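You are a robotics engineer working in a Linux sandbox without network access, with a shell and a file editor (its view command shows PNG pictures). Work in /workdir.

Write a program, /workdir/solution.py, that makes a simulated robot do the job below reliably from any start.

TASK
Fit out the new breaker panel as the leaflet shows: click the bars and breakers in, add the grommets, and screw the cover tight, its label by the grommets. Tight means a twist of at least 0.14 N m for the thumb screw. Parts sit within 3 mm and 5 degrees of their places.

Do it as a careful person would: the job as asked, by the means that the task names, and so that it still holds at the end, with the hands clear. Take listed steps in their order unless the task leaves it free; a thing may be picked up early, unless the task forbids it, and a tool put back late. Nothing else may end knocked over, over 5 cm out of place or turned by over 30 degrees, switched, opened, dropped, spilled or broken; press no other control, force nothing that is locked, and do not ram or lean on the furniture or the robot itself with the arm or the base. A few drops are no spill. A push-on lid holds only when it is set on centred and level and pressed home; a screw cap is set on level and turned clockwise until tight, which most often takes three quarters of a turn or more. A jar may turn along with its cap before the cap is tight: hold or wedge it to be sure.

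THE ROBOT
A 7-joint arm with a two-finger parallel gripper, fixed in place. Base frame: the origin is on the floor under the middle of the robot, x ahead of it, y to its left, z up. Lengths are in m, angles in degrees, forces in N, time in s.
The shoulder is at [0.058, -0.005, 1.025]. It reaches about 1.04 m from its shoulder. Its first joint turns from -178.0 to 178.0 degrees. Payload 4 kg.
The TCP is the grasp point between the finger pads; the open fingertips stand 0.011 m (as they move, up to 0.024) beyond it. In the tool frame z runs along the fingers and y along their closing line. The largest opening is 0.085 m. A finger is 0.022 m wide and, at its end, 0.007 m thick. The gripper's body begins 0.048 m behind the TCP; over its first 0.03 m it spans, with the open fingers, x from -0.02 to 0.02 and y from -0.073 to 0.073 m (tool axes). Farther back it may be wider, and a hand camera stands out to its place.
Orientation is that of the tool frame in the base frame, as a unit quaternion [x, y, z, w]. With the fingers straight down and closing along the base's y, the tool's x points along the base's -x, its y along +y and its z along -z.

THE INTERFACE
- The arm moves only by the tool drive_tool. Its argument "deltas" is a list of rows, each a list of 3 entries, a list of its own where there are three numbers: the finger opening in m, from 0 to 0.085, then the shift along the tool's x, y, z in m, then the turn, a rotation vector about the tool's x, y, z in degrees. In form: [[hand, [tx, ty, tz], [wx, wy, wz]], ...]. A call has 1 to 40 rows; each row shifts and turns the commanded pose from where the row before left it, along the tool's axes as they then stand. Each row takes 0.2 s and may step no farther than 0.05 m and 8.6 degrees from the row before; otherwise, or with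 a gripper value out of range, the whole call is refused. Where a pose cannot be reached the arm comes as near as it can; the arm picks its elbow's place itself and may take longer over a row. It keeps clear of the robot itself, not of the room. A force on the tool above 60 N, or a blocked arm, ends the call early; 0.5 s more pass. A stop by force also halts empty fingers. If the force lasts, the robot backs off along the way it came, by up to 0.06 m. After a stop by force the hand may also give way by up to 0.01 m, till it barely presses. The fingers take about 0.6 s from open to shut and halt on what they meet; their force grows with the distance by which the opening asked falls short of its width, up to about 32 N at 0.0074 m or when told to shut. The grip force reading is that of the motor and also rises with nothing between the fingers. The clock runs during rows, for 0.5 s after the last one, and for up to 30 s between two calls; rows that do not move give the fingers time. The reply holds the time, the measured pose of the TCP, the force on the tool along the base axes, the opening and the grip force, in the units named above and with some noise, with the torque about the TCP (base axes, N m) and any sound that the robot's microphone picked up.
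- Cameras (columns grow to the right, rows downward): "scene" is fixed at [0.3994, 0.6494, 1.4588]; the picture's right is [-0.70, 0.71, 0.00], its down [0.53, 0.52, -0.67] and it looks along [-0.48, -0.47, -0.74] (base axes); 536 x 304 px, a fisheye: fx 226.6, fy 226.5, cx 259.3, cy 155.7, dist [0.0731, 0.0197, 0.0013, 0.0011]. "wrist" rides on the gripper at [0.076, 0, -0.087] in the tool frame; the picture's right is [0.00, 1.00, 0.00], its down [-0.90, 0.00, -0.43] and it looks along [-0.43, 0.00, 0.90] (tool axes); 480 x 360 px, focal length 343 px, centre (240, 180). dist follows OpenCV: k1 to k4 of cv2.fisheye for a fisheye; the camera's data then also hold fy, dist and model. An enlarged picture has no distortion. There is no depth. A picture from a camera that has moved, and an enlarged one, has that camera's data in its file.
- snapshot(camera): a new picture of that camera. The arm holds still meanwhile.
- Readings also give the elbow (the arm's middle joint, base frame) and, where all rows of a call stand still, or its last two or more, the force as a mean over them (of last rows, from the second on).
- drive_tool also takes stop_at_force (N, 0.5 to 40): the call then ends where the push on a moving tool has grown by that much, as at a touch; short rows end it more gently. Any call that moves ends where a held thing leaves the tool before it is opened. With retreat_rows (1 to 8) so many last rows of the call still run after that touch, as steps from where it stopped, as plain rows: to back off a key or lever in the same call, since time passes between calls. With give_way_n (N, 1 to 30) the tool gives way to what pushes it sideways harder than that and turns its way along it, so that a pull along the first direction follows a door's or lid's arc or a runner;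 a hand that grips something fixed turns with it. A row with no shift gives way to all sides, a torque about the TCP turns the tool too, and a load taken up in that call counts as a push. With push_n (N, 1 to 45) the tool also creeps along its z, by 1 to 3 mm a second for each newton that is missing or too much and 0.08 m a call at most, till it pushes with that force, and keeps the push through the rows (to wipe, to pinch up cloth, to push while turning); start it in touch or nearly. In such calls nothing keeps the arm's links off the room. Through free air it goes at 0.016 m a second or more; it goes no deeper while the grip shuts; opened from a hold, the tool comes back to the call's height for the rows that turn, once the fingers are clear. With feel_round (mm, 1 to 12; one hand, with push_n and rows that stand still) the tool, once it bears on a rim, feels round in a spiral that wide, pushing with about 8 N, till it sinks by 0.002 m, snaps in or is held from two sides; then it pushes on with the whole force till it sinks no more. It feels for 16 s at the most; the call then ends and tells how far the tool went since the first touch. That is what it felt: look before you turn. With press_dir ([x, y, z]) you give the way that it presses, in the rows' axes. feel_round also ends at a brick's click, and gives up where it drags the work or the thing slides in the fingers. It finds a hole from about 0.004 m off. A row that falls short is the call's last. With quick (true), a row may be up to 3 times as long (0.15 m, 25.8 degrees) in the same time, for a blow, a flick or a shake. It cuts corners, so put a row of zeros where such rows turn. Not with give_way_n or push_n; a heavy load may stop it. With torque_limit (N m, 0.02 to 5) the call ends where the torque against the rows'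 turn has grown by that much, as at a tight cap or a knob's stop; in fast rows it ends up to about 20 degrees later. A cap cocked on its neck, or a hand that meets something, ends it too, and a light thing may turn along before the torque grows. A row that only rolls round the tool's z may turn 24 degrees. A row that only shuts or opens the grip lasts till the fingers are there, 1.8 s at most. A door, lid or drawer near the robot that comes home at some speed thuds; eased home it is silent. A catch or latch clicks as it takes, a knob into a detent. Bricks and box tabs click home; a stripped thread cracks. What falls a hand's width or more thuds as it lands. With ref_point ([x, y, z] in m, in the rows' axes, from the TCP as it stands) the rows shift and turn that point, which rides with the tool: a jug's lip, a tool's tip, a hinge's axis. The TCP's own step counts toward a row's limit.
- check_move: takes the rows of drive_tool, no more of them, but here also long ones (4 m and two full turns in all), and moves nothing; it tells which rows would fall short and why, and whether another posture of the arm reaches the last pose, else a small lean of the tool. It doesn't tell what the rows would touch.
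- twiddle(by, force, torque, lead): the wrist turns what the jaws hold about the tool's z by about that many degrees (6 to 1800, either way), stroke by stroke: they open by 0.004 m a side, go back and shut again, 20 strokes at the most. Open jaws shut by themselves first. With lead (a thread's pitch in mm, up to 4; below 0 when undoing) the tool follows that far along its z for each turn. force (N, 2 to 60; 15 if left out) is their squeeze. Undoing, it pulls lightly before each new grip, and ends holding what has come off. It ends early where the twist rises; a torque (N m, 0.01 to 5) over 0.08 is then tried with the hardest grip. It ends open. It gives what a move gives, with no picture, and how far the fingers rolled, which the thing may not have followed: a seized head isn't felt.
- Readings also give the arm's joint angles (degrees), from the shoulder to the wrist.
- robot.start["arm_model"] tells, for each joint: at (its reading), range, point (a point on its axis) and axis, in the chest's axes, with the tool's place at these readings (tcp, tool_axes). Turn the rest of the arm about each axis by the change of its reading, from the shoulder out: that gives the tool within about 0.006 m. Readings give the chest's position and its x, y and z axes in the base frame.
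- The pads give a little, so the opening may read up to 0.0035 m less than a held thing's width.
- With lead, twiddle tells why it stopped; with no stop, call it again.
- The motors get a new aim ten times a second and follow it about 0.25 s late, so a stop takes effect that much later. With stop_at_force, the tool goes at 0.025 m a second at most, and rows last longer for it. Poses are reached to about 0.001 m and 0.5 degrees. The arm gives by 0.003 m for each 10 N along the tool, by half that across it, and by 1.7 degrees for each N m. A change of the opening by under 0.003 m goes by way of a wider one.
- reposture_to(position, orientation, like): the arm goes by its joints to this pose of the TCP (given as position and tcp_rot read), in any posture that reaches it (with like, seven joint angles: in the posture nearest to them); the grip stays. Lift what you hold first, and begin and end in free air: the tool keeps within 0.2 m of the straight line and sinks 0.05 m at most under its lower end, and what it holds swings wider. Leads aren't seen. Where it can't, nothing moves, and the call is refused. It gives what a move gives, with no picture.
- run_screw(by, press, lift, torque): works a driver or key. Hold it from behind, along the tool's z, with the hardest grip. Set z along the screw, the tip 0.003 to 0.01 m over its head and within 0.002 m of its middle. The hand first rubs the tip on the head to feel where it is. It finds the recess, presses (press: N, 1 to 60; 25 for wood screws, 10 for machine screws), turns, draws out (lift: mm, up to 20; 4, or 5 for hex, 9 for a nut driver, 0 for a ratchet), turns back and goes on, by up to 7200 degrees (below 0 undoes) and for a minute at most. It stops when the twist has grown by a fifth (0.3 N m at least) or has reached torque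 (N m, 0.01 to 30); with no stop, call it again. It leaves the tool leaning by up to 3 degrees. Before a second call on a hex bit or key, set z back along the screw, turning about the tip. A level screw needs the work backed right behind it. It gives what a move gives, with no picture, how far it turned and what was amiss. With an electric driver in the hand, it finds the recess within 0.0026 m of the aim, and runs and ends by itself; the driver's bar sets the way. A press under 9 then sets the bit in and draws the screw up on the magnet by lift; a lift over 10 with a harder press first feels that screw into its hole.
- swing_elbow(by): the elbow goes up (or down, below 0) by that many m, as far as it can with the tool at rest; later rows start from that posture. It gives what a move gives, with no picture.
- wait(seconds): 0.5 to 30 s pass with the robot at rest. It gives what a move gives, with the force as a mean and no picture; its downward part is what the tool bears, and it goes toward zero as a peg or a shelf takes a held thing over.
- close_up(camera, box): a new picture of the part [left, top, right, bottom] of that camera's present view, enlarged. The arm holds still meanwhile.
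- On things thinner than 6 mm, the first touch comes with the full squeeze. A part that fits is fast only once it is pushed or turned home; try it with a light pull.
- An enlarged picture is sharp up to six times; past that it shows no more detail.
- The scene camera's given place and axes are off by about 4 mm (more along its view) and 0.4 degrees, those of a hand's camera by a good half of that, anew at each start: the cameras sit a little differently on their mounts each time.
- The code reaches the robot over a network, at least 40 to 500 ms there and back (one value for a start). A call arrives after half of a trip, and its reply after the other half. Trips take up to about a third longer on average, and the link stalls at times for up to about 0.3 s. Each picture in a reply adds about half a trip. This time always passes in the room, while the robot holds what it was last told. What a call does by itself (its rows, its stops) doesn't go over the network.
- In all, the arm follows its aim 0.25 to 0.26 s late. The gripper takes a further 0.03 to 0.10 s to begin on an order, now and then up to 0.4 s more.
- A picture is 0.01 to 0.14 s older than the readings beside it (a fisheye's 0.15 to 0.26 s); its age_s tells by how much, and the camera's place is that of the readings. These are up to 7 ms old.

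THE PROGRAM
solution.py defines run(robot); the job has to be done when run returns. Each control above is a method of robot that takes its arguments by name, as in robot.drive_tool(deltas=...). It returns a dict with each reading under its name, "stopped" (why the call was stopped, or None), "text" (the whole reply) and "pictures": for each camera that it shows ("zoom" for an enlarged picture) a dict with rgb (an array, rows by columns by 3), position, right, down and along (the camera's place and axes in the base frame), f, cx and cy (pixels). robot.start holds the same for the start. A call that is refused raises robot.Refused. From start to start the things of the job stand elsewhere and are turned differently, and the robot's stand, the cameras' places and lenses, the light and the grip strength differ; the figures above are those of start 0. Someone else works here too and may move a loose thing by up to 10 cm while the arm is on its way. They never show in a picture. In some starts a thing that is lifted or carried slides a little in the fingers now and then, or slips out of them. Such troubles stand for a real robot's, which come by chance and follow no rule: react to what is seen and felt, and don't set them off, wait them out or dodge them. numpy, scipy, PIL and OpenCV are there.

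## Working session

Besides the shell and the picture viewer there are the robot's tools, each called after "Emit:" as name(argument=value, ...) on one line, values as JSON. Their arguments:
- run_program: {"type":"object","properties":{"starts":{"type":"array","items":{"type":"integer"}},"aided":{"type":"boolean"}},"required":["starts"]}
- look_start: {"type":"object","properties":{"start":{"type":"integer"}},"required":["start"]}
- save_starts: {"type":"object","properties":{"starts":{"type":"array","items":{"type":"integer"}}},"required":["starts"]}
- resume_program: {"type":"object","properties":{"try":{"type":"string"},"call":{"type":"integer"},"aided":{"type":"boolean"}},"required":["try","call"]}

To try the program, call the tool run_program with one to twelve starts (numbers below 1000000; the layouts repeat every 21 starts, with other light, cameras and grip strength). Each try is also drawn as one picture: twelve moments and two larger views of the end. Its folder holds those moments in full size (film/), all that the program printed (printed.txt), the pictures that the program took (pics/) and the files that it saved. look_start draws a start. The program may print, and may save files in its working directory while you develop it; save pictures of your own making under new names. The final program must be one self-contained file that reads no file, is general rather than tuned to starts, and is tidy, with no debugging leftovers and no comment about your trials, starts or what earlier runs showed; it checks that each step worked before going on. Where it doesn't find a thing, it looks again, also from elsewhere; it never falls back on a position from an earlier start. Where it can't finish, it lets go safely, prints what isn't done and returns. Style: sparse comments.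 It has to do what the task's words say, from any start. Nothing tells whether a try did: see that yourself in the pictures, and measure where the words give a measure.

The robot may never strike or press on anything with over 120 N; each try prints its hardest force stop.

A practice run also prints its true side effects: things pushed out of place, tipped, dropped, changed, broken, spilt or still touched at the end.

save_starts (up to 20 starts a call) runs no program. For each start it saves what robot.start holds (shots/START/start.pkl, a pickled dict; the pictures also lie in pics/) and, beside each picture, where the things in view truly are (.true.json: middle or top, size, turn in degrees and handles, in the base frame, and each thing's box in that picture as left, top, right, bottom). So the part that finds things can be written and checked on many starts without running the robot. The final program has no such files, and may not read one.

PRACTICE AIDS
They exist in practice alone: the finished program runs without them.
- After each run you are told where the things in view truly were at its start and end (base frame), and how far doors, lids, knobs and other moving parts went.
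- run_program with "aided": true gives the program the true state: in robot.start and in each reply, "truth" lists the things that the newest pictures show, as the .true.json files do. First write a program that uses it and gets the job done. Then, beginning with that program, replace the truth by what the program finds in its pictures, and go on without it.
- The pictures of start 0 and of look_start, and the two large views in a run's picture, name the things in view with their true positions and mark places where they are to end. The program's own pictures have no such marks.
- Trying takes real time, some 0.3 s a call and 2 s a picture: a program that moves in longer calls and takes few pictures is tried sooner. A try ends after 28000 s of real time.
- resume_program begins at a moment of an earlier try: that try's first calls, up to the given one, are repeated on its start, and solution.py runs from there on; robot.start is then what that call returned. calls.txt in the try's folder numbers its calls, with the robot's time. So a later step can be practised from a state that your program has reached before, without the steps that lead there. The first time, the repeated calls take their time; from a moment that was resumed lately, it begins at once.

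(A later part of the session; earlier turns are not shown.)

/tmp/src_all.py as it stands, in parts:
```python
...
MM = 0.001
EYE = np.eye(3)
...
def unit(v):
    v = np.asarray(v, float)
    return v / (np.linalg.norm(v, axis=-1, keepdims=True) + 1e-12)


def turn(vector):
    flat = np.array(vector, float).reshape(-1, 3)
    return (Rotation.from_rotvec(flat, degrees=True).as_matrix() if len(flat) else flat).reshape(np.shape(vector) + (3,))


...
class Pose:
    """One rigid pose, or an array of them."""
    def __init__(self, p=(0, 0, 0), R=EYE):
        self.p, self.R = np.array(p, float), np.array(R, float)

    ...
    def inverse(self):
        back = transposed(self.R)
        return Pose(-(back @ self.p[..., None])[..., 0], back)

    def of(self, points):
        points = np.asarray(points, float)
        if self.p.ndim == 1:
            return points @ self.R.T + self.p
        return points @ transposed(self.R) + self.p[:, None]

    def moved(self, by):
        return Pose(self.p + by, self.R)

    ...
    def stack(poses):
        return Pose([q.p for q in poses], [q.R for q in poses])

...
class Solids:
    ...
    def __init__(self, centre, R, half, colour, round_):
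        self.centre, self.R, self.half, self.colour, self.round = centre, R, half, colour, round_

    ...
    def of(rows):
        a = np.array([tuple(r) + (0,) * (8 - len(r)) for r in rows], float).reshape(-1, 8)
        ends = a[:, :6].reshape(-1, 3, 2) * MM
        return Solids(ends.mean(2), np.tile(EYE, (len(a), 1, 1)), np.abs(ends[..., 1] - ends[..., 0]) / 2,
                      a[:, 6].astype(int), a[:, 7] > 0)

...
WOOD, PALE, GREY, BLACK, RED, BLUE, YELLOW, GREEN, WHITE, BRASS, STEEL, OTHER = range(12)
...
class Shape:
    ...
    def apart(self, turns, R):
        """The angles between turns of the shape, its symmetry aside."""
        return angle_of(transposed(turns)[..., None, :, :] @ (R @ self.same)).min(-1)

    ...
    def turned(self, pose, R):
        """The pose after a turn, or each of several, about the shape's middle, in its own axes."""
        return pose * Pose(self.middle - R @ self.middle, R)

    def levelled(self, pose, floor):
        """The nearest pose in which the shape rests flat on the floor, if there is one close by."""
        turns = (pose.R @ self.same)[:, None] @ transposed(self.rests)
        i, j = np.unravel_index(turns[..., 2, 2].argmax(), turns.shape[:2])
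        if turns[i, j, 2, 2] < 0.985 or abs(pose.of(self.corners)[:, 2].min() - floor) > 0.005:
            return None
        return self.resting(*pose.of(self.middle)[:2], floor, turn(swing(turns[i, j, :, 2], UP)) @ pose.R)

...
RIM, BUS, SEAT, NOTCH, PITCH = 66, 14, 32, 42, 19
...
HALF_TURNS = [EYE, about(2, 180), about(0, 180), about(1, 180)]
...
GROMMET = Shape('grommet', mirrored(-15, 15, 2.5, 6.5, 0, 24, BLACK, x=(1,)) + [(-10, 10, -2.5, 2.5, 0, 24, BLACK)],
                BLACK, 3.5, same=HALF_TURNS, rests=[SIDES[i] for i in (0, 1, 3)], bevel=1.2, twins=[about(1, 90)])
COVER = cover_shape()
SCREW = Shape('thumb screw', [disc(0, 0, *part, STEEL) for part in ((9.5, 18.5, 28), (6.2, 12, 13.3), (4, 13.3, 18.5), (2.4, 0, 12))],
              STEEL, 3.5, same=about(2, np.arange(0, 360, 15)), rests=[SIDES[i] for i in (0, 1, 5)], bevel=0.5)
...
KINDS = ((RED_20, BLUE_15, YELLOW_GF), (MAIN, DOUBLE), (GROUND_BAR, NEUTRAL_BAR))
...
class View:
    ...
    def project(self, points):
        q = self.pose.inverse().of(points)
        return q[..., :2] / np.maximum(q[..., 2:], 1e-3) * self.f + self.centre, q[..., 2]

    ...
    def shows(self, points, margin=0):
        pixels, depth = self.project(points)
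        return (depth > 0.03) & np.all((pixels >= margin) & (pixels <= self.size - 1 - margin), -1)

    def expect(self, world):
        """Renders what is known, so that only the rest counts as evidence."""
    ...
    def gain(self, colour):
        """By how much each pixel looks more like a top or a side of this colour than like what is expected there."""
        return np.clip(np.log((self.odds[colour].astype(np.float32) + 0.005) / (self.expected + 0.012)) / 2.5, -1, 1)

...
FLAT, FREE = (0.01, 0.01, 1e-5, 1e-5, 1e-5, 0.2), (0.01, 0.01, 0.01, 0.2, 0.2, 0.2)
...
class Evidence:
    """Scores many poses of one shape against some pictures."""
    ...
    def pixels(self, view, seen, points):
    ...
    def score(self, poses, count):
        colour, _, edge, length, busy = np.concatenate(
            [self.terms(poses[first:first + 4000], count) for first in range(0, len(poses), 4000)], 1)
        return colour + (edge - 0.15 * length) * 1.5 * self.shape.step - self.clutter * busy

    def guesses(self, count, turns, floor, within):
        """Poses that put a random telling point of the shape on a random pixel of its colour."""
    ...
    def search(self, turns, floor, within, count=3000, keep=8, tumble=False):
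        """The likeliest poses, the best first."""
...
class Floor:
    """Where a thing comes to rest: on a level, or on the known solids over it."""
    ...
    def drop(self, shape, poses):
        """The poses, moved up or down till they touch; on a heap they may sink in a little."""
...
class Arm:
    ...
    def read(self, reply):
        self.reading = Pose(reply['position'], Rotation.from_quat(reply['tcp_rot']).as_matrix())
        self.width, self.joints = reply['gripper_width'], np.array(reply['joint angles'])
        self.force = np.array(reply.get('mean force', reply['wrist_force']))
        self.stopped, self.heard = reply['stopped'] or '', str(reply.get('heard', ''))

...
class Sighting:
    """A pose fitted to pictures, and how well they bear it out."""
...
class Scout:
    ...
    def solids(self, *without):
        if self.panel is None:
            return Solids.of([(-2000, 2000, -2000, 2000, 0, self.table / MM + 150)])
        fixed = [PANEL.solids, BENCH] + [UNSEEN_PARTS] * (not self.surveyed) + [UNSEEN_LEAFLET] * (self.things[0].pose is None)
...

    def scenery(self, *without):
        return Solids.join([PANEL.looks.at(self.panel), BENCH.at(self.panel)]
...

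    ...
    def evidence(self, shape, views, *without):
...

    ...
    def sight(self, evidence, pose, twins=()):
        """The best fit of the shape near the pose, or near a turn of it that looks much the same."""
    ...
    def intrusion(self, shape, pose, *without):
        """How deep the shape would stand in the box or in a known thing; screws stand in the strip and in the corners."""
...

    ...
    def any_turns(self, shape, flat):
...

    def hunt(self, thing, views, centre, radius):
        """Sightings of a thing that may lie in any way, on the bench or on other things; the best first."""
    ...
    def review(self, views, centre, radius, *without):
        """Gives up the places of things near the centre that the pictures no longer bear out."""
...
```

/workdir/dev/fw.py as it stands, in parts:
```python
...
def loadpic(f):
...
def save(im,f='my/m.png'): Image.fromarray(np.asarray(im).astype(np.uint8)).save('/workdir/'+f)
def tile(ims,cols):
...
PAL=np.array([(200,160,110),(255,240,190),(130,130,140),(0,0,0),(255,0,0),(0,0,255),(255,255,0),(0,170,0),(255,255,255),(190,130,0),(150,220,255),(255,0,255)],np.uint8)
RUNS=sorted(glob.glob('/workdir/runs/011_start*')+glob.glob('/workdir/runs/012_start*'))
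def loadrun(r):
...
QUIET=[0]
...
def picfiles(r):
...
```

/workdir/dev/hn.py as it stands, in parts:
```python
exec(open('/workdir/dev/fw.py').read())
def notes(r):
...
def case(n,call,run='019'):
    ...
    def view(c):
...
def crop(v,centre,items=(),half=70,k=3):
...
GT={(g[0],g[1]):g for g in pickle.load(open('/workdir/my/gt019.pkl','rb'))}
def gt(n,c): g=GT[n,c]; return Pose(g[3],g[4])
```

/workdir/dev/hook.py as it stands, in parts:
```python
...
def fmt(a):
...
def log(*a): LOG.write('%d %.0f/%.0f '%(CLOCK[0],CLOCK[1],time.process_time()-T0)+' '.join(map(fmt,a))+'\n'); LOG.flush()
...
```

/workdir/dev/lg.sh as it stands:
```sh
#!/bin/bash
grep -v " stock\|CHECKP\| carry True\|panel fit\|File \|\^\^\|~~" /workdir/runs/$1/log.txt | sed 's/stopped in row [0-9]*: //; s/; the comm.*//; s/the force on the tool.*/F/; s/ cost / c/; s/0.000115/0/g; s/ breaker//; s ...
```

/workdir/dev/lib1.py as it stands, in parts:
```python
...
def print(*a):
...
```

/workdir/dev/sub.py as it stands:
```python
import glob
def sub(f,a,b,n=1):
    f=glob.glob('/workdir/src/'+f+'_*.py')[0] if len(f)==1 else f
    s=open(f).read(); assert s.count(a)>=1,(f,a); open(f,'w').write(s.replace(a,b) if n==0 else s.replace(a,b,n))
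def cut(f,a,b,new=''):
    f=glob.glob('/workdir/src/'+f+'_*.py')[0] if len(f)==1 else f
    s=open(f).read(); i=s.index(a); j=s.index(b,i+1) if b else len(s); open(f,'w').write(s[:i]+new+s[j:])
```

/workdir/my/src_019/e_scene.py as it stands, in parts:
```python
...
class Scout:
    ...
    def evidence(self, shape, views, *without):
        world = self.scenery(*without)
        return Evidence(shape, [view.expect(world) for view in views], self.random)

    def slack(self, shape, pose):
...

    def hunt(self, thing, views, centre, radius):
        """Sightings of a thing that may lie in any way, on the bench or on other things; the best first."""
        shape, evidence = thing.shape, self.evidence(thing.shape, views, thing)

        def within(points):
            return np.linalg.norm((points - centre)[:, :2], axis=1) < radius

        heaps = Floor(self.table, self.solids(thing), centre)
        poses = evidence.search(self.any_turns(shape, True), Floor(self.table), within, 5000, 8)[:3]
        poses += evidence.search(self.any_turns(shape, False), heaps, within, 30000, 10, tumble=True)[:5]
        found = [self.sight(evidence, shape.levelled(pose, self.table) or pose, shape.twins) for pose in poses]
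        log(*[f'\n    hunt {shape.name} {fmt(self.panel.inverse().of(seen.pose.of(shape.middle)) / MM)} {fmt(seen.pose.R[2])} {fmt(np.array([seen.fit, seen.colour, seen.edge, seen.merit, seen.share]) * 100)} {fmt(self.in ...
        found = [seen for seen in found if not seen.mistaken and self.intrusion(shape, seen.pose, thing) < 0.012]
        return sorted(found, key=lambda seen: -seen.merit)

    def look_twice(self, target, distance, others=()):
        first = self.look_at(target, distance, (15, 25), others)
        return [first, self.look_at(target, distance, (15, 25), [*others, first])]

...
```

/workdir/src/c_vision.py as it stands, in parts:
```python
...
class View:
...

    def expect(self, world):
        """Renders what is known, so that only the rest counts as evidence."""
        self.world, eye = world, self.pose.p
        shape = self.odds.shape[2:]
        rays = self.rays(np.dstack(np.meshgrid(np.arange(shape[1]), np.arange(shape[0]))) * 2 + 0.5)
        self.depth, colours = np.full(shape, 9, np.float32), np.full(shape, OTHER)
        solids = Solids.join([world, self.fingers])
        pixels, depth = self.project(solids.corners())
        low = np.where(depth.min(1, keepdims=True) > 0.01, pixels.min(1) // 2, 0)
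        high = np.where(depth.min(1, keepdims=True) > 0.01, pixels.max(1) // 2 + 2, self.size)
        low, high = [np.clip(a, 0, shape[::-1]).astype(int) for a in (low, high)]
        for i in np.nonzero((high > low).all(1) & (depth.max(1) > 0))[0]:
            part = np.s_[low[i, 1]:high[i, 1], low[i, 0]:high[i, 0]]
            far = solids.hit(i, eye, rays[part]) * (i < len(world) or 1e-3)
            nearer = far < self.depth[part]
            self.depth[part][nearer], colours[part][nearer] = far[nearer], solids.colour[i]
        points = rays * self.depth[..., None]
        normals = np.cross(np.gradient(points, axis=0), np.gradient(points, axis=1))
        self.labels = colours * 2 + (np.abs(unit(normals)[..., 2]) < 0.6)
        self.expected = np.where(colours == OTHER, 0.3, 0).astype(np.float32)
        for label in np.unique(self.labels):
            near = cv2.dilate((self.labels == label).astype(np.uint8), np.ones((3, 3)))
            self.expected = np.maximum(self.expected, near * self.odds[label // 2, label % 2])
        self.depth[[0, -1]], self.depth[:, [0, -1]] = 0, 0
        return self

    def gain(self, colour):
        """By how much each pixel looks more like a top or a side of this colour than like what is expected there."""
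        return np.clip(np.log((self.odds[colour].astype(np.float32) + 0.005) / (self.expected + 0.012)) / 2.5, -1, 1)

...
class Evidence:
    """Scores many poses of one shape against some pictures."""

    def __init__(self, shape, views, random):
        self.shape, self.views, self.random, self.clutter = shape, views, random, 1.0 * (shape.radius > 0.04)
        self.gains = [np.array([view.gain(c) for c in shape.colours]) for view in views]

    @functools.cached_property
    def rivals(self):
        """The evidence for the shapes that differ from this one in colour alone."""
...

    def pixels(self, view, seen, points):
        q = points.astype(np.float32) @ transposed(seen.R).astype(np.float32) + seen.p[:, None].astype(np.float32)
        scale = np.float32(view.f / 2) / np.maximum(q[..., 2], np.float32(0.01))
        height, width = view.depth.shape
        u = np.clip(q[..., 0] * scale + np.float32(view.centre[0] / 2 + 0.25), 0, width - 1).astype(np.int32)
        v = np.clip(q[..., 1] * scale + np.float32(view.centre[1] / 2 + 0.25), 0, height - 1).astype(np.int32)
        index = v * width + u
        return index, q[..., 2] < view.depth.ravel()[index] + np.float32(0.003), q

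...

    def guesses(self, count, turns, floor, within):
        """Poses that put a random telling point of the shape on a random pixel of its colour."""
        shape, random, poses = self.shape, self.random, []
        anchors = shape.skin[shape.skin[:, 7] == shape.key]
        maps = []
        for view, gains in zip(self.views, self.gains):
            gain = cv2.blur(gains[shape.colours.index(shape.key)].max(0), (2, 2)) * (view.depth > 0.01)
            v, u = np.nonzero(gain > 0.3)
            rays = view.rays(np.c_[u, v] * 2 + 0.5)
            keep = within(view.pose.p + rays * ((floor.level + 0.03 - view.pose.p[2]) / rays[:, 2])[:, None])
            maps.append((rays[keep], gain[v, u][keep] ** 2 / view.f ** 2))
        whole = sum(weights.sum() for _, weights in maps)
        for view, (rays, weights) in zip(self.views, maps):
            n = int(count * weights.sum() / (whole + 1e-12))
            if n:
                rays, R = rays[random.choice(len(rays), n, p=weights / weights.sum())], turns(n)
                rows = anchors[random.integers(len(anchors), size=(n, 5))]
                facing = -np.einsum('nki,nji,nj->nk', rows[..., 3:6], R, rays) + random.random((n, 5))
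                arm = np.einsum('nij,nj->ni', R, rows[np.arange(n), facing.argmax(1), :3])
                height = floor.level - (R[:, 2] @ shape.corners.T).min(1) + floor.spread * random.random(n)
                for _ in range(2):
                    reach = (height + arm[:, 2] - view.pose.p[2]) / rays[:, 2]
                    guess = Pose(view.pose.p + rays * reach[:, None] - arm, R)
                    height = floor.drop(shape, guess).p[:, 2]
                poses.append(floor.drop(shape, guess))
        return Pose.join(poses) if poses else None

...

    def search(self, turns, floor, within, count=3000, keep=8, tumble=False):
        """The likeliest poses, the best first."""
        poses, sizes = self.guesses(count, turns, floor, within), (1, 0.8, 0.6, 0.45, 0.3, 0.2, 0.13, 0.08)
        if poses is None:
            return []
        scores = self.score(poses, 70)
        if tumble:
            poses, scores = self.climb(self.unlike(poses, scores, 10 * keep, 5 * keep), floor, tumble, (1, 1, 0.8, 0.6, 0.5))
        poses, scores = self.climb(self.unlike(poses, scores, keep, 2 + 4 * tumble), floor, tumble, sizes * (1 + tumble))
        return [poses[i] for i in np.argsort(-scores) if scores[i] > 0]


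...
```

```bash
cd /workdir/dev; ./lg.sh 019_start105 | grep -v "hunt\|review\| $" | awk '$1>=440 && $1<715' | cut -d' ' -f1,3- | sed 's/ hold.*lean/ lean/' | cut -c1-130 | grep -v " grip \|inspect" | head -70
```

```text
442  carry False [-0.2 -0.2 0.5] [0.0928 0.107 0.121 0.127 0.127 0.127 0.099 0.0639 0.0429] the held thing left the tool
443 MISHAP the blue slipped out of the fingers
452 VERDICT blue OK 0.677 [59.9 5.9 29.4] 90 calls 9
452 move blue [-133.8 -165.9 8.6] c12.9 w 0.06 lean 17.3 15
463  in hand blue 0.84 0.835 [-0.004 -0.017 0.060] [0 -0.042 0]
466  lower [0.141 0.507 -0.245] [0.3 -0.4 -0.6]  F
469 move blue [-100.0 -175.0 -0.4] c7.71 w 0.076 lean 30 60
478  in hand blue 0.808 0.832 [0.092 -0.321 -0.351] [-0.002 -0.011 0.002]
480  lower [-0.509 0.105 -0.391] [0.6 -0.4 0.8]  F
483 move blue final c1.61 w 0.044 lean 15 15
494  in hand blue 0.535 0.747 [-0.2 -0.0 -8.6] [0.0 1.3 -0.0]
503  verify 0.903 0.0975 0.565 [0.195 -0.025 -0.877] [-0.133 -0.453 0.045]
503 FILLED 5
503 move yellow [-250.0 -150.0 -0.4] c4.43 w 0.018 lean 0 0
513  in hand yellow 0.89 0.884 [-0.209 0.204 -0.022] [0 -0.246 -0.002]
516  lower [0.492 0.466 -0.099] [0.7 0.3 0.6]  F
519 move yellow final c1.64 w 0.044 lean 15 15
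527 FORCED
528 MISHAP the yellow slipped out of the fingers
537 VERDICT yellow OK 1.37 [64.1 -12.5 29.4] 91 calls 9
537 move yellow final c1.76 w 0.044 lean 15 15
547  in hand yellow 0.801 0.814 [-0.455 -0.005 0.078] [0 -0.024 0.001]
554  lower [-0.9 2.9 17.5] [-1.3 0.7 2.3]  F
558  in hand yellow 0.621 0.64 [0.527 0.031 0.320] [0 0.140 0]
565  lower [0.1 1.5 15.5] [-2.5 0.0 5.1]  F
566  felt [-6.0 0.8 -0.0] [-1.8 0.8 7.0] pop, pop, pop, pop
573  lower [0.8 0.6 1.9] [-1.6 0.0 0.1]  F
586  in hand yellow 0.627 0.632 [0.084 -0.002 -0.004] [0 0.059 0]
623  in hand yellow 0.688 0.69 [0.078 0 0.054] [0 0.047 0]
676 MISHAP the yellow does not go in
679  in hand yellow 0.577 0.583 [0.104 0.092 -0.167] [0.001 -0.015 -0.001]
681  lower [-0.6 0.8 -10.7] [-1.2 -0.4 -0.3]  F
693 VERDICT yellow OK 0.695 [-466.9 8.0 34.4] 0 calls 9
693 move yellow final c2.34 w 0.076 lean 15 15
703  in hand yellow 0.716 0.757 [-0.6 -0.0 -2.6] [-0.001 0.201 0]
714  verify 0.91 0.0755 0.634 [0.114 -0.143 -0.825] [-0.277 -0.422 0.147]
714 FILLED 6
714 move red [-475.0 -0.0 -0.4] c7.53 w 0.076 lean 30 60
```

```bash
cd /workdir/dev; grep -v "hunt\|review\|^ *$" ../runs/019_start105/log.txt | awk '$1>=537 && $1<600' | cut -c1-150| head -24; cat > t65.py <<'E'
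exec(open('/workdir/dev/fw.py').read())
r=sys.argv[1]; pf=picfiles('/workdir/runs/'+r); ims=[]
for c in eval(sys.argv[2]):
    c=min(pf,key=lambda k:abs(k-c)); im=cv2.resize(loadpic(pf[c])['rgb'],(600,450),interpolation=cv2.INTER_CUBIC); cv2.putText(im,str(c),(3,24),0,.9,(0,255,0)); ims.append(im)
save(tile(ims,3))
E
python3 t65.py 019_start105 "[535,547,558,586,623,714]"
```

```text
537 1229/419 
537 1229/420 VERDICT yellow breaker OK 1.37 [64.1 -12.5 29.4] 91 calls 9
537 1229/420 move yellow breaker final cost 1.76 w 0.044 hold [1.2 0.0 73.6] [0.259 0.000 -0.966] lean 15 15
539 1238/420  inspect yellow breaker 0.862 0.84 0.65 [0.431 -0.381 -0.000] 0.00806
544 1246/420  grip 43.9 [-0.134 0.055 0.779] [-0.140 -0.230 -0.200]
545 1254/421  carry True [-2.5 0.7 7.3] [0.0966 0.112 0.161 0.165 0.182 0.184 0.184 0.183 0.107] 
547 1254/421  in hand yellow breaker 0.801 0.814 [-0.455 -0.005 0.078] [-0.000 -0.024 0.001]
554 1264/421  lower [-0.9 2.9 17.5] [-1.3 0.7 2.3]  stopped in row 5: the force on the tool changed by
555 1282/421  felt [-1.4 3.1 15.4] [-2.0 1.3 7.0] 
558 1284/421  in hand yellow breaker 0.621 0.64 [0.527 0.031 0.320] [-0.000 0.140 0.000]
565 1293/421  lower [0.1 1.5 15.5] [-2.5 0.0 5.1]  stopped in row 5: the force on the tool changed by
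566 1310/421  felt [-6.0 0.8 -0.0] [-1.8 0.8 7.0] pop, pop, pop, pop
567 1312/421  lower [-6.0 1.2 -0.0] [-6.9 0.0 17.3]  
568 1314/421  pull False [-2.7 -0.6 5.9] 
573 1321/421  lower [0.8 0.6 1.9] [-1.6 0.0 0.1]  stopped in row 6: the force on the tool changed by
574 1323/421  lower [1.4 1.7 1.7] [-7.1 -0.6 18.2]  
582 1333/422  lower [-0.6 0.8 1.3] [-4.3 0.6 10.7]  
583 1334/422  lower [-0.3 1.2 1.2] [-12.2 0.2 28.9]  
586 1337/422  in hand yellow breaker 0.627 0.632 [0.084 -0.002 -0.004] [-0.000 0.059 -0.000]
592 1346/422  lower [0.6 1.3 1.6] [-4.1 -0.8 10.9]  
593 1347/422  lower [0.8 1.3 1.5] [-12.6 -0.7 29.2]  
```

View /workdir/my/m.png

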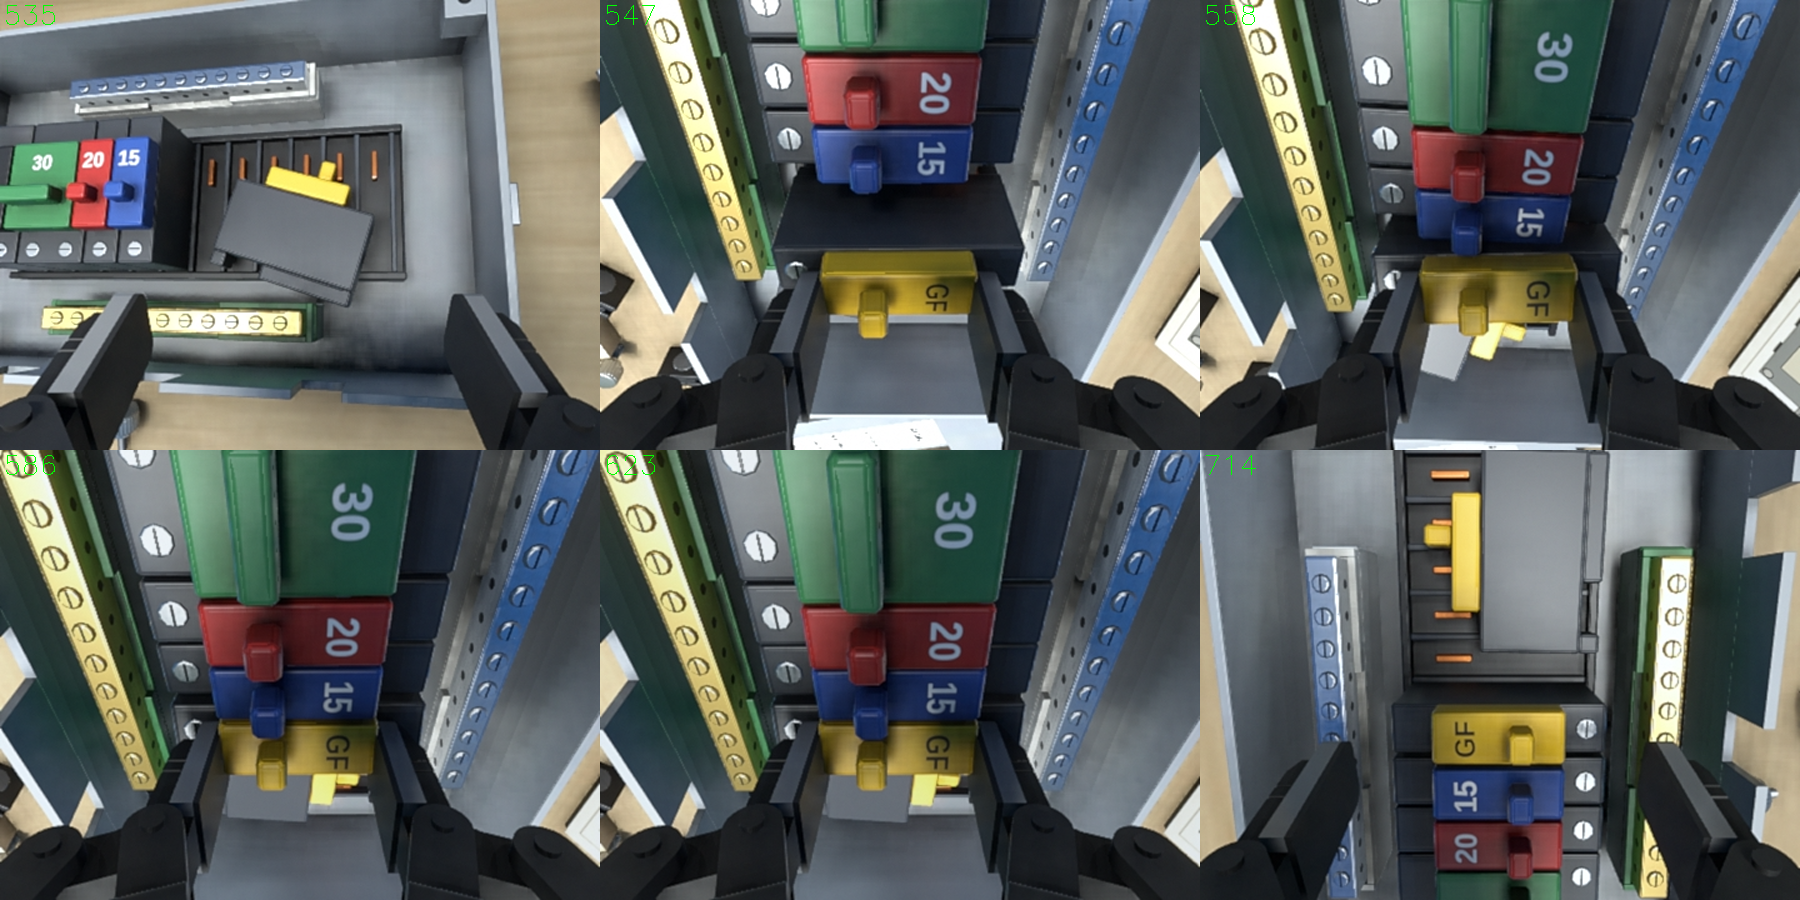

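```bash
cd /workdir/dev; cat > t66.py <<'E'
exec(open('/workdir/dev/hn.py').read())
QUIET[0]=1
part=int(sys.argv[1]); sel=eval(sys.argv[2]) if len(sys.argv)>2 else None
cases=[g for g in GT.values() if not (g[0]==105 and g[1]>1100 or g[0]==114 and g[1]>70 or g[0]==116 and g[1]==178)]
cases=[g for g in cases if (g[0],g[1]) in sel] if sel else cases
ok=0;T=0
for n,c,name,p,R,err,tilt in cases[part::2]:
    s,thing,vs,t,pose=case(n,c); P=Pose(p,R); sh=thing.shape
    for x in s.things: x.fast=x.placed and x.shape not in (GROMMET,SCREW,COVER)
    spot=np.r_[thing.last[:2],s.table+0.03]; out=[]; good=False
    if np.linalg.norm((P.of(sh.middle)-spot)[:2])>0.2 or not vs[0].shows(P.of(sh.middle)): continue
    for k in (2,4):
        t0=time.time(); s.review(vs[k-2:k],spot,0.25); fs=[f for f in s.hunt(thing,vs[:k],spot,0.2) if f.likely]; T+=time.time()-t0
        ref=s.sight(s.evidence(sh,vs[:k],thing),P)
        if fs:
            f=fs[0]; d=np.linalg.norm(f.pose.of(sh.middle)-P.of(sh.middle))/MM; a=sh.apart(f.pose.R,P.R); good=d<5 and a<15
            out.append('d %.0f a %.0f [%.2f %.2f %.2f m %.2f]'%(d,a,f.fit,f.colour,f.edge,f.merit))
        else: out.append('none')
        out.append('ref [%.2f %.2f %.2f m %.2f l %.2f]'%(ref.fit,ref.colour,ref.edge,ref.merit,ref.lead))
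        if good: break
    ok+=good and k==2
    if not (good and k==2) or sel: print(n,c,name,(s.panel.inverse().of(P.of(sh.middle))/MM).round(),tilt,*out,'GOOD' if good else 'BAD',flush=True)
print('first-time ok',ok,'of',len(cases[part::2]),'time',T)
E
export OMP_NUM_THREADS=1; (python3 t66.py 0 > /tmp/b0.txt 2>&1 & python3 t66.py 1 > /tmp/b1.txt 2>&1; wait); cat /tmp/b0.txt /tmp/b1.txt
```

```text
105 813 yellow breaker [63. -4. 52.] 90 d 111 a 180 [0.78 0.19 0.45 m 0.10] ref [0.82 -0.23 0.43 m 0.38 l 0.17] none ref [0.83 -0.11 0.46 m 0.59 l 0.28] BAD
106 53 neutral bar [ 0. 63. 41.] 0 d 2 a 26 [0.69 0.50 0.27 m 0.53] ref [0.65 0.19 0.36 m 0.41 l 0.97] d 3 a 123 [0.75 0.32 0.47 m 0.99] ref [0.69 0.20 0.38 m 0.95 l 0.97] BAD
106 172 double breaker [-279.    1.   31.] 155 none ref [0.75 0.66 0.42 m 0.51 l -0.09] none ref [0.75 0.62 0.37 m 0.94 l -0.07] BAD
109 376 red breaker [-115.   59.   71.] 93 d 6 a 21 [0.60 0.12 0.27 m 0.23] ref [0.86 0.06 0.41 m 0.50 l 0.17] d 0 a 0 [0.86 0.13 0.43 m 1.02] ref [0.85 0.13 0.43 m 1.01 l 0.17] GOOD
109 500 yellow breaker [65. 58. 64.] 113 d 2 a 172 [0.56 0.18 0.24 m 0.21] ref [0.82 0.12 0.35 m 0.50 l 0.13] d 0 a 0 [0.83 0.13 0.38 m 1.01] ref [0.83 0.13 0.38 m 1.02 l 0.13] GOOD
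117 561 blue breaker [-182.  152.    9.] 90 none ref [0.89 0.84 0.53 m 0.46 l 0.16] none ref [0.88 0.87 0.53 m 0.94 l 0.15] BAD
119 74 neutral bar [-11. -48.  14.] 0 d 3 a 21 [0.75 0.43 0.37 m 0.44] ref [0.73 0.37 0.44 m 0.32 l 1.08] d 3 a 33 [0.71 0.19 0.34 m 0.64] ref [0.79 0.22 0.46 m 0.71 l 0.96] BAD
122 197 main breaker [-129.    0.   50.] 26 d 20 a 175 [0.59 0.27 0.23 m 0.23] ref [0.83 0.09 0.40 m 0.49 l 0.44] d 11 a 67 [0.48 0.37 0.15 m 0.31] ref [0.85 0.11 0.40 m 0.98 l 0.45] BAD
122 454 blue breaker [127.  37.  47.] 47 d 5 a 169 [0.58 0.16 0.28 m 0.26] ref [0.80 0.17 0.44 m 0.55 l 0.23] d 1 a 1 [0.77 0.18 0.40 m 1.03] ref [0.81 0.17 0.41 m 1.11 l 0.24] GOOD
122 598 blue breaker [88. 62. 81.] 74 none ref [0.80 0.04 0.37 m 0.46 l 0.26] d 1 a 2 [0.80 0.10 0.38 m 0.72] ref [0.82 0.12 0.39 m 0.75 l 0.36] GOOD
122 886 thumb screw [-249.  -93.    9.] 91 d 12 a 92 [0.73 0.47 0.36 m 0.34] ref [0.77 0.39 0.26 m 0.33 l 1.00] d 12 a 93 [0.71 0.26 0.32 m 0.53] ref [0.76 0.37 0.26 m 0.63 l 1.00] BAD
122 940 thumb screw [-249.  -93.    9.] 91 d 11 a 102 [0.69 0.36 0.31 m 0.28] ref [0.74 0.48 0.25 m 0.33 l 1.00] d 13 a 94 [0.74 0.35 0.34 m 0.60] ref [0.73 0.33 0.23 m 0.58 l 1.00] BAD
124 153 double breaker [-49.  33.  66.] 23 none ref [0.76 0.27 0.36 m 0.41 l 0.51] d 10 a 19 [0.48 0.17 0.17 m 0.20] ref [0.77 0.26 0.35 m 0.84 l 0.51] BAD
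first-time ok 27 of 40 time 421.4600946903229
107 96 main breaker [-76.  35.  53.] 155 d 5 a 23 [0.50 0.27 0.20 m 0.16] ref [0.82 -0.03 0.28 m 0.45 l 0.04] none ref [0.81 -0.15 0.31 m 0.87 l 0.04] BAD
112 49 neutral bar [-34. -12.  28.] 0 d 3 a 19 [0.78 0.50 0.44 m 0.69] ref [0.75 0.53 0.43 m 0.65 l 0.66] d 2 a 19 [0.76 0.50 0.49 m 1.22] ref [0.73 0.58 0.48 m 1.25 l 0.78] BAD
112 102 ground bar [ -80. -200.    6.] 90 d 0 a 180 [0.80 0.90 0.51 m 0.84] ref [0.90 0.95 0.52 m 0.77 l 1.38] d 0 a 0 [0.83 0.97 0.48 m 1.52] ref [0.84 0.97 0.48 m 1.53 l 1.37] GOOD
112 178 main breaker [-88.   9.  55.] 3 none ref [0.81 -0.14 0.43 m 0.47 l 0.40] none ref [0.80 -0.14 0.38 m 0.88 l 0.39] BAD
119 54 neutral bar [-10. -46.  28.] 21 d 7 a 14 [0.73 0.05 0.51 m 0.37] ref [0.78 -0.09 0.49 m 0.52 l 0.75] d 4 a 30 [0.83 0.05 0.51 m 0.93] ref [0.80 -0.03 0.50 m 1.13 l 0.71] BAD
122 208 main breaker [-129.    0.   51.] 26 none ref [0.79 0.09 0.29 m 0.43 l 0.46] none ref [0.81 0.13 0.34 m 0.88 l 0.46] BAD
122 921 thumb screw [-249.  -93.    9.] 91 d 9 a 90 [0.73 0.38 0.25 m 0.31] ref [0.74 0.38 0.22 m 0.31 l 1.00] d 0 a 1 [0.77 0.37 0.23 m 0.64] ref [0.77 0.36 0.23 m 0.63 l 1.00] GOOD
124 66 ground bar [-10. -64.  42.] 90 d 2 a 167 [0.78 0.64 0.57 m 0.65] ref [0.75 0.73 0.60 m 0.60 l 0.92] d 0 a 170 [0.77 0.68 0.58 m 1.31] ref [0.74 0.75 0.56 m 1.22 l 1.02] BAD
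124 392 red breaker [13. 49. 67.] 117 d 2 a 177 [0.59 0.20 0.27 m 0.26] ref [0.82 0.19 0.35 m 0.51 l 0.14] d 0 a 0 [0.84 0.16 0.37 m 1.03] ref [0.83 0.16 0.37 m 1.01 l 0.15] GOOD
124 641 yellow breaker [-130.   29.   42.] 158 none ref [0.76 0.15 0.30 m 0.31 l 0.00] none ref [0.72 0.06 0.30 m 0.57 l 0.00] BAD
first-time ok 30 of 40 time 409.2004659175873
```

```bash
cd /workdir/dev; python3 - <<'E'
from sub import *
sub('c','''    def expect(self, world):''','''    def expect(self, world, panel=None):''')
sub('c','''        self.depth[[0, -1]], self.depth[:, [0, -1]] = 0, 0
        return self
''','''        if panel is not None:
            self.expected *= self.ribbed(panel, points + eye)
        self.depth[[0, -1]], self.depth[:, [0, -1]] = 0, 0
        return self

    def ribbed(self, panel, points):
        """1, or less where the black bus should show its ribs and something hides them."""
        on_bus = (np.abs(panel.inverse().of(points) / MM - (0, 0, BUS)) < (112, 37, 1)).all(-1)
        if not on_bus.any():
            return 1
        (a, b), depth = self.project(points[on_bus].mean(0) + np.outer((0, MM), panel.R[:, 1]))
        (du, dv), size = unit(b - a), int(PITCH * MM * self.f / 2 / max(depth[0], 0.05)) + 1
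        ribs = cv2.blur(np.maximum(self.field @ [dv * dv - du * du, -2 * du * dv], 0), (size, size))
        return np.where(on_bus, np.clip(ribs / 0.1 - 0.4, 0.1, 1), 1)
''')
sub('c','''        return np.clip(np.log((self.odds[colour].astype(np.float32) + 0.005) / (self.expected + 0.012)) / 2.5, -1, 1)''',
'''        odds = self.odds[colour].astype(np.float32)
        if colour == BLACK:
            odds[1] = odds.max(0)
        return np.clip(np.log((odds + 0.005) / (self.expected + 0.012)) / 2.5, -1, 1)''')
cut('c','''    def __init__(self, shape, views, random):''','''    def pixels(self''','''    def __init__(self, shape, views, random, rivals=()):
        self.shape, self.views, self.random, self.clutter = shape, views, random, 1.0 * (shape.radius > 0.04)
        self.gains = [np.array([view.gain(c) for c in shape.colours]) for view in views]
        self.rivals = [Evidence(other, views, random) for other in rivals]

''')
sub('c','''    """Scores many poses of one shape against some pictures."""''','''    """Scores many poses of one shape against some pictures; its rivals differ from it in colour alone."""''')
sub('c','''def guesses(self, count, turns, floor, within):
        """Poses that put a random telling point of the shape on a random pixel of its colour."""''','''def guesses(self, count, turns, floor, within, key):
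        """Poses that put a random point of the shape that has the key colour on a random pixel of that colour."""''')
sub('c',"anchors = shape.skin[shape.skin[:, 7] == shape.key]","anchors = shape.skin[shape.skin[:, 7] == key]")
sub('c',"shape.colours.index(shape.key)]","shape.colours.index(key)]")
sub('c','''    def search(self, turns, floor, within, count=3000, keep=8, tumble=False):
        """The likeliest poses, the best first."""
        poses, sizes = self.guesses(count, turns, floor, within), (1, 0.8, 0.6, 0.45, 0.3, 0.2, 0.13, 0.08)
''','''    def search(self, turns, floor, within, count=3000, keep=8, tumble=False, key=None):
        """The likeliest poses, the best first."""
        poses = self.guesses(count, turns, floor, within, key or self.shape.key)
        sizes = (1, 0.8, 0.6, 0.45, 0.3, 0.2, 0.13, 0.08)
''')
sub('e','''        world = self.scenery(*without)
        return Evidence(shape, [view.expect(world) for view in views], self.random)
''','''        world, loose = self.scenery(*without), {thing.shape for thing in self.things if not thing.fast}
        rivals = [other for kind in KINDS if shape in kind for other in kind if other is not shape and other in loose]
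        return Evidence(shape, [view.expect(world, self.panel) for view in views], self.random, rivals)
''')
sub('e','''    def hunt(self''','''    def polish(self, evidence, seen):
        """Jolts a sighting or turns it over and fits it anew, to get out of a nearly right pose."""
        shape, random = evidence.shape, self.random
        for flip in ([EYE] + shape.twins + HALF_TURNS[2:]) * 5:
            jolted = shape.turned(seen.pose, flip @ turn(random.normal(size=3) * 8)).moved(random.normal(size=3) * 0.003)
            seen = max(seen, Sighting(evidence, jolted, FREE, (6, 4, 3, 2, 1.5, 1, 0.7)), key=lambda seen: seen.merit)
        return self.sight(evidence, shape.levelled(seen.pose, self.table) or seen.pose)

    def hunt(self''')
cut('e','''        heaps = Floor(self.table, self.solids(thing), centre)''','''    def look_twice''','''        def best_of(found):
            found = [seen for seen in found if not seen.mistaken and self.intrusion(shape, seen.pose, thing) < 0.012]
            return sorted(found, key=lambda seen: -seen.merit)

        def sightings(poses):
            return [self.sight(evidence, shape.levelled(pose, self.table) or pose, shape.twins) for pose in poses]

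        heaps = Floor(self.table, self.solids(thing), centre)
        found = sightings(evidence.search(self.any_turns(shape, True), Floor(self.table), within, 5000, 8)[:3])
        for key in dict.fromkeys((shape.key, shape.solids.colour[0])):
            found += sightings(evidence.search(self.any_turns(shape, False), heaps, within, 30000, 10, True, key)[:5])
            found = best_of(found)
            found = best_of([self.polish(evidence, seen) for seen in found[:1]] + found)
            if found and found[0].sound and found[0].fit > 0.7:
                break
        log(*[f'\\n    hunt {shape.name} {fmt(self.panel.inverse().of(seen.pose.of(shape.middle)) / MM)} {fmt(seen.pose.R[2])} {fmt(np.array([seen.fit, seen.colour, seen.edge, seen.merit, seen.share]) * 100)} {fmt(self.intrusion(shape, seen.pose, thing) / MM)}' for seen in found[:4]])
        return found

''')
E
export OMP_NUM_THREADS=1; (python3 t66.py 0 > /tmp/b0.txt 2>&1 & python3 t66.py 1 > /tmp/b1.txt 2>&1; wait); cat /tmp/b0.txt /tmp/b1.txt
```

```text
105 49 neutral bar [-53. -21.  26.] 89 d 3 a 168 [0.77 0.42 0.59 m 0.54] ref [0.74 0.38 0.50 m 0.55 l 0.62] d 0 a 1 [0.79 0.39 0.50 m 1.23] ref [0.79 0.39 0.50 m 1.19 l 0.57] GOOD
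105 119 ground bar [-115. -160.    6.] 90 d 2 a 170 [0.86 0.60 0.59 m 0.68] ref [0.77 0.66 0.62 m 0.66 l 1.00] d 0 a 0 [0.79 0.77 0.63 m 1.42] ref [0.79 0.77 0.62 m 1.40 l 1.00] GOOD
106 53 neutral bar [ 0. 63. 41.] 0 d 2 a 26 [0.69 0.50 0.27 m 0.53] ref [0.65 0.19 0.36 m 0.41 l 0.97] d 3 a 14 [0.70 0.37 0.38 m 1.05] ref [0.69 0.20 0.38 m 0.95 l 0.97] GOOD
116 161 main breaker [-259.   -6.   35.] 0 none ref [0.79 0.84 0.46 m 0.63 l 0.51] none ref [0.83 0.88 0.45 m 1.18 l 0.57] BAD
117 561 blue breaker [-182.  152.    9.] 90 none ref [0.89 0.84 0.53 m 0.46 l 1.00] d 174 a 104 [0.56 0.23 0.39 m 0.23] ref [0.88 0.88 0.53 m 0.94 l 1.00] BAD
119 74 neutral bar [-11. -48.  14.] 0 d 3 a 21 [0.75 0.43 0.37 m 0.44] ref [0.73 0.37 0.44 m 0.32 l 1.08] d 28 a 8 [0.55 0.05 0.21 m 0.22] ref [0.79 0.22 0.46 m 0.71 l 0.96] BAD
122 886 thumb screw [-249.  -93.    9.] 91 d 12 a 92 [0.73 0.47 0.36 m 0.34] ref [0.77 0.39 0.26 m 0.33 l 1.00] d 0 a 2 [0.75 0.39 0.28 m 0.63] ref [0.76 0.37 0.26 m 0.63 l 1.00] GOOD
122 940 thumb screw [-249.  -93.    9.] 91 d 11 a 102 [0.69 0.36 0.31 m 0.28] ref [0.74 0.48 0.25 m 0.33 l 1.00] d 13 a 93 [0.73 0.25 0.35 m 0.55] ref [0.73 0.33 0.23 m 0.58 l 1.00] BAD
first-time ok 32 of 40 time 412.80863213539124
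107 96 main breaker [-76.  35.  53.] 155 d 0 a 180 [0.71 0.37 0.22 m 0.40] ref [0.82 0.36 0.28 m 0.52 l 0.11] d 0 a 0 [0.81 0.34 0.32 m 1.05] ref [0.81 0.34 0.31 m 1.05 l 0.12] GOOD
112 49 neutral bar [-34. -12.  28.] 0 d 3 a 19 [0.76 0.52 0.45 m 0.67] ref [0.75 0.54 0.43 m 0.65 l 0.63] d 2 a 19 [0.76 0.52 0.48 m 1.25] ref [0.73 0.59 0.48 m 1.25 l 0.75] BAD
112 102 ground bar [ -80. -200.    6.] 90 d 0 a 180 [0.80 0.90 0.51 m 0.84] ref [0.90 0.95 0.52 m 0.77 l 1.00] d 0 a 0 [0.84 0.97 0.48 m 1.53] ref [0.84 0.97 0.48 m 1.53 l 1.00] GOOD
119 54 neutral bar [-10. -46.  28.] 21 d 3 a 23 [0.81 0.01 0.51 m 0.40] ref [0.78 -0.09 0.49 m 0.52 l 0.75] d 4 a 29 [0.85 0.05 0.49 m 1.04] ref [0.80 -0.03 0.50 m 1.13 l 0.71] BAD
122 208 main breaker [-129.    0.   51.] 26 d 5 a 9 [0.65 0.47 0.23 m 0.34] ref [0.79 0.45 0.29 m 0.50 l 0.52] d 8 a 173 [0.59 0.35 0.18 m 0.56] ref [0.81 0.48 0.34 m 1.01 l 0.53] BAD
122 921 thumb screw [-249.  -93.    9.] 91 d 9 a 90 [0.73 0.38 0.25 m 0.31] ref [0.74 0.38 0.22 m 0.31 l 1.00] d 10 a 90 [0.69 0.35 0.26 m 0.55] ref [0.77 0.36 0.23 m 0.63 l 1.00] BAD
124 66 ground bar [-10. -64.  42.] 90 d 2 a 167 [0.78 0.64 0.57 m 0.65] ref [0.75 0.73 0.60 m 0.60 l 1.00] d 1 a 173 [0.76 0.71 0.59 m 1.29] ref [0.74 0.75 0.56 m 1.22 l 1.00] BAD
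124 641 yellow breaker [-130.   29.   42.] 158 none ref [0.76 0.41 0.30 m 0.36 l 0.00] d 119 a 118 [0.75 0.21 0.77 m 0.10] ref [0.72 0.36 0.30 m 0.67 l 0.00] BAD
first-time ok 32 of 40 time 416.0957429409027
```

```bash
cd /workdir/dev; cat > t67.py <<'E'
exec(open('/workdir/dev/hn.py').read())
ims=[]
for n,c,half in eval(sys.argv[1]):
    s,thing,vs,t,pose=case(n,c); P=gt(n,c); sh=thing.shape
    for x in s.things: x.fast=x.placed and x.shape not in (GROMMET,SCREW,COVER)
    spot=np.r_[thing.last[:2],s.table+0.03]; QUIET[0]=1; s.review(vs[:2],spot,0.25); QUIET[0]=0
    fs=s.hunt(thing,vs[:2],spot,0.2); ev=s.evidence(sh,vs[:2],thing)
    print(n,c,'intr',s.intrusion(sh,P,thing)/MM,'score',ev.score(Pose.stack([P]+[f.pose for f in fs[:3]]),260)*1e4, 'drop',(Floor(s.table,s.solids(thing),spot).drop(sh,Pose.stack([P])).p[0]-P.p)/MM)
    for v in vs[:2]+vs[-1:]:
        ims.append(cv2.resize(crop(v,P.of(sh.middle),[(sh,P,(0,255,0))]+[(sh,f.pose) for f in fs[:1]],half,int(np.ceil(240/half))),(480,480)))
    ims.append(cv2.resize(crop(v,P.of(sh.middle),[],half,int(np.ceil(240/half))),(480,480)))
save(tile(ims,4))
E
OMP_NUM_THREADS=1 python3 t67.py "[(122,940,35),(116,161,90),(124,641,70),(122,208,80)]"
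```

```text
    hunt thumb screw [-241.0 -94.0 16.3] [-0.026 -0.249 -0.968] [68.6 36.3 31.3 27.9 66.9] -30 
    hunt thumb screw [-241.6 -94.6 13.6] [-0.000 -0.000 -1.000] [69.7 30.6 23.7 26.8 64.9] -30 
    hunt thumb screw [-240.1 -97.5 13.6] [-0.000 -0.000 -1.000] [68.2 30.4 27.6 26.1 66.1] -30 
    hunt thumb screw [-246.1 -101.9 9.0] [0.966 0.259 0.000] [65.5 25.8 30.0 19.8 55.6] -30
122 940 intr -30.0 score [6.4  7.62 4.97 6.14] drop [0. 0. 0.]

    hunt main breaker [-337.9 -77.5 18.2] [0.902 0.173 0.396] [36.3 69.9 9.2 11.1 81.7] -8.3 
    hunt main breaker [-329.0 -70.1 30.3] [-0.944 -0.328 -0.030] [36.1 64.2 7.6 9.9 78.6] -17.5 
    hunt main breaker [-279.7 -63.3 29.7] [-0.943 0.025 0.333] [31.6 63.8 7.8 6.2 121.4] -30 
    hunt main breaker [-328.5 -64.3 18.1] [-1.000 -0.000 -0.000] [32.6 60.7 4.2 6.1 99.0] -13.1
116 161 intr -12.85887794985363 score [73.58 37.17 31.56 42.36] drop [0. 0. 0.]

    hunt yellow breaker [-62.7 35.2 92.9] [-0.005 -0.614 -0.789] [67.8 -18.4 45.5 30.3 116.8] 5.37 
    hunt yellow breaker [-61.0 37.3 85.7] [-0.004 -0.457 -0.890] [64.4 -6.2 45.6 22.8 96.3] 10 
    hunt yellow breaker [-40.2 37.1 91.3] [0.025 -0.423 0.906] [65.1 -32.3 50.6 20.6 97.5] 11.2 
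    hunt yellow breaker [-54.3 37.4 91.7] [-0.030 0.994 -0.102] [59.8 -15.2 46.7 12.3 70.9] 10.7
124 641 intr 1.519719183229974 score [22.13 13.72 17.88 18.87] drop [0. 0. 0.]

    hunt main breaker [-131.9 1.6 46.4] [0.285 0.082 0.955] [64.8 46.5 23.0 33.9 101.4] 2.61 
    hunt main breaker [-133.5 0.8 45.5] [0.125 0.066 0.990] [58.4 50.7 18.5 26.8 95.5] 4.06 
    hunt main breaker [-126.0 9.5 46.6] [-0.302 -0.952 -0.052] [51.9 39.1 18.5 19.4 101.0] 6.58 
    hunt main breaker [-123.2 0.7 42.5] [0.323 -0.943 -0.078] [48.8 45.6 14.3 17.5 98.3] 9.59
122 208 intr 0.23769424847876713 score [36.22 21.45 21.31  9.73] drop [ 0.    0.   -3.64]
```

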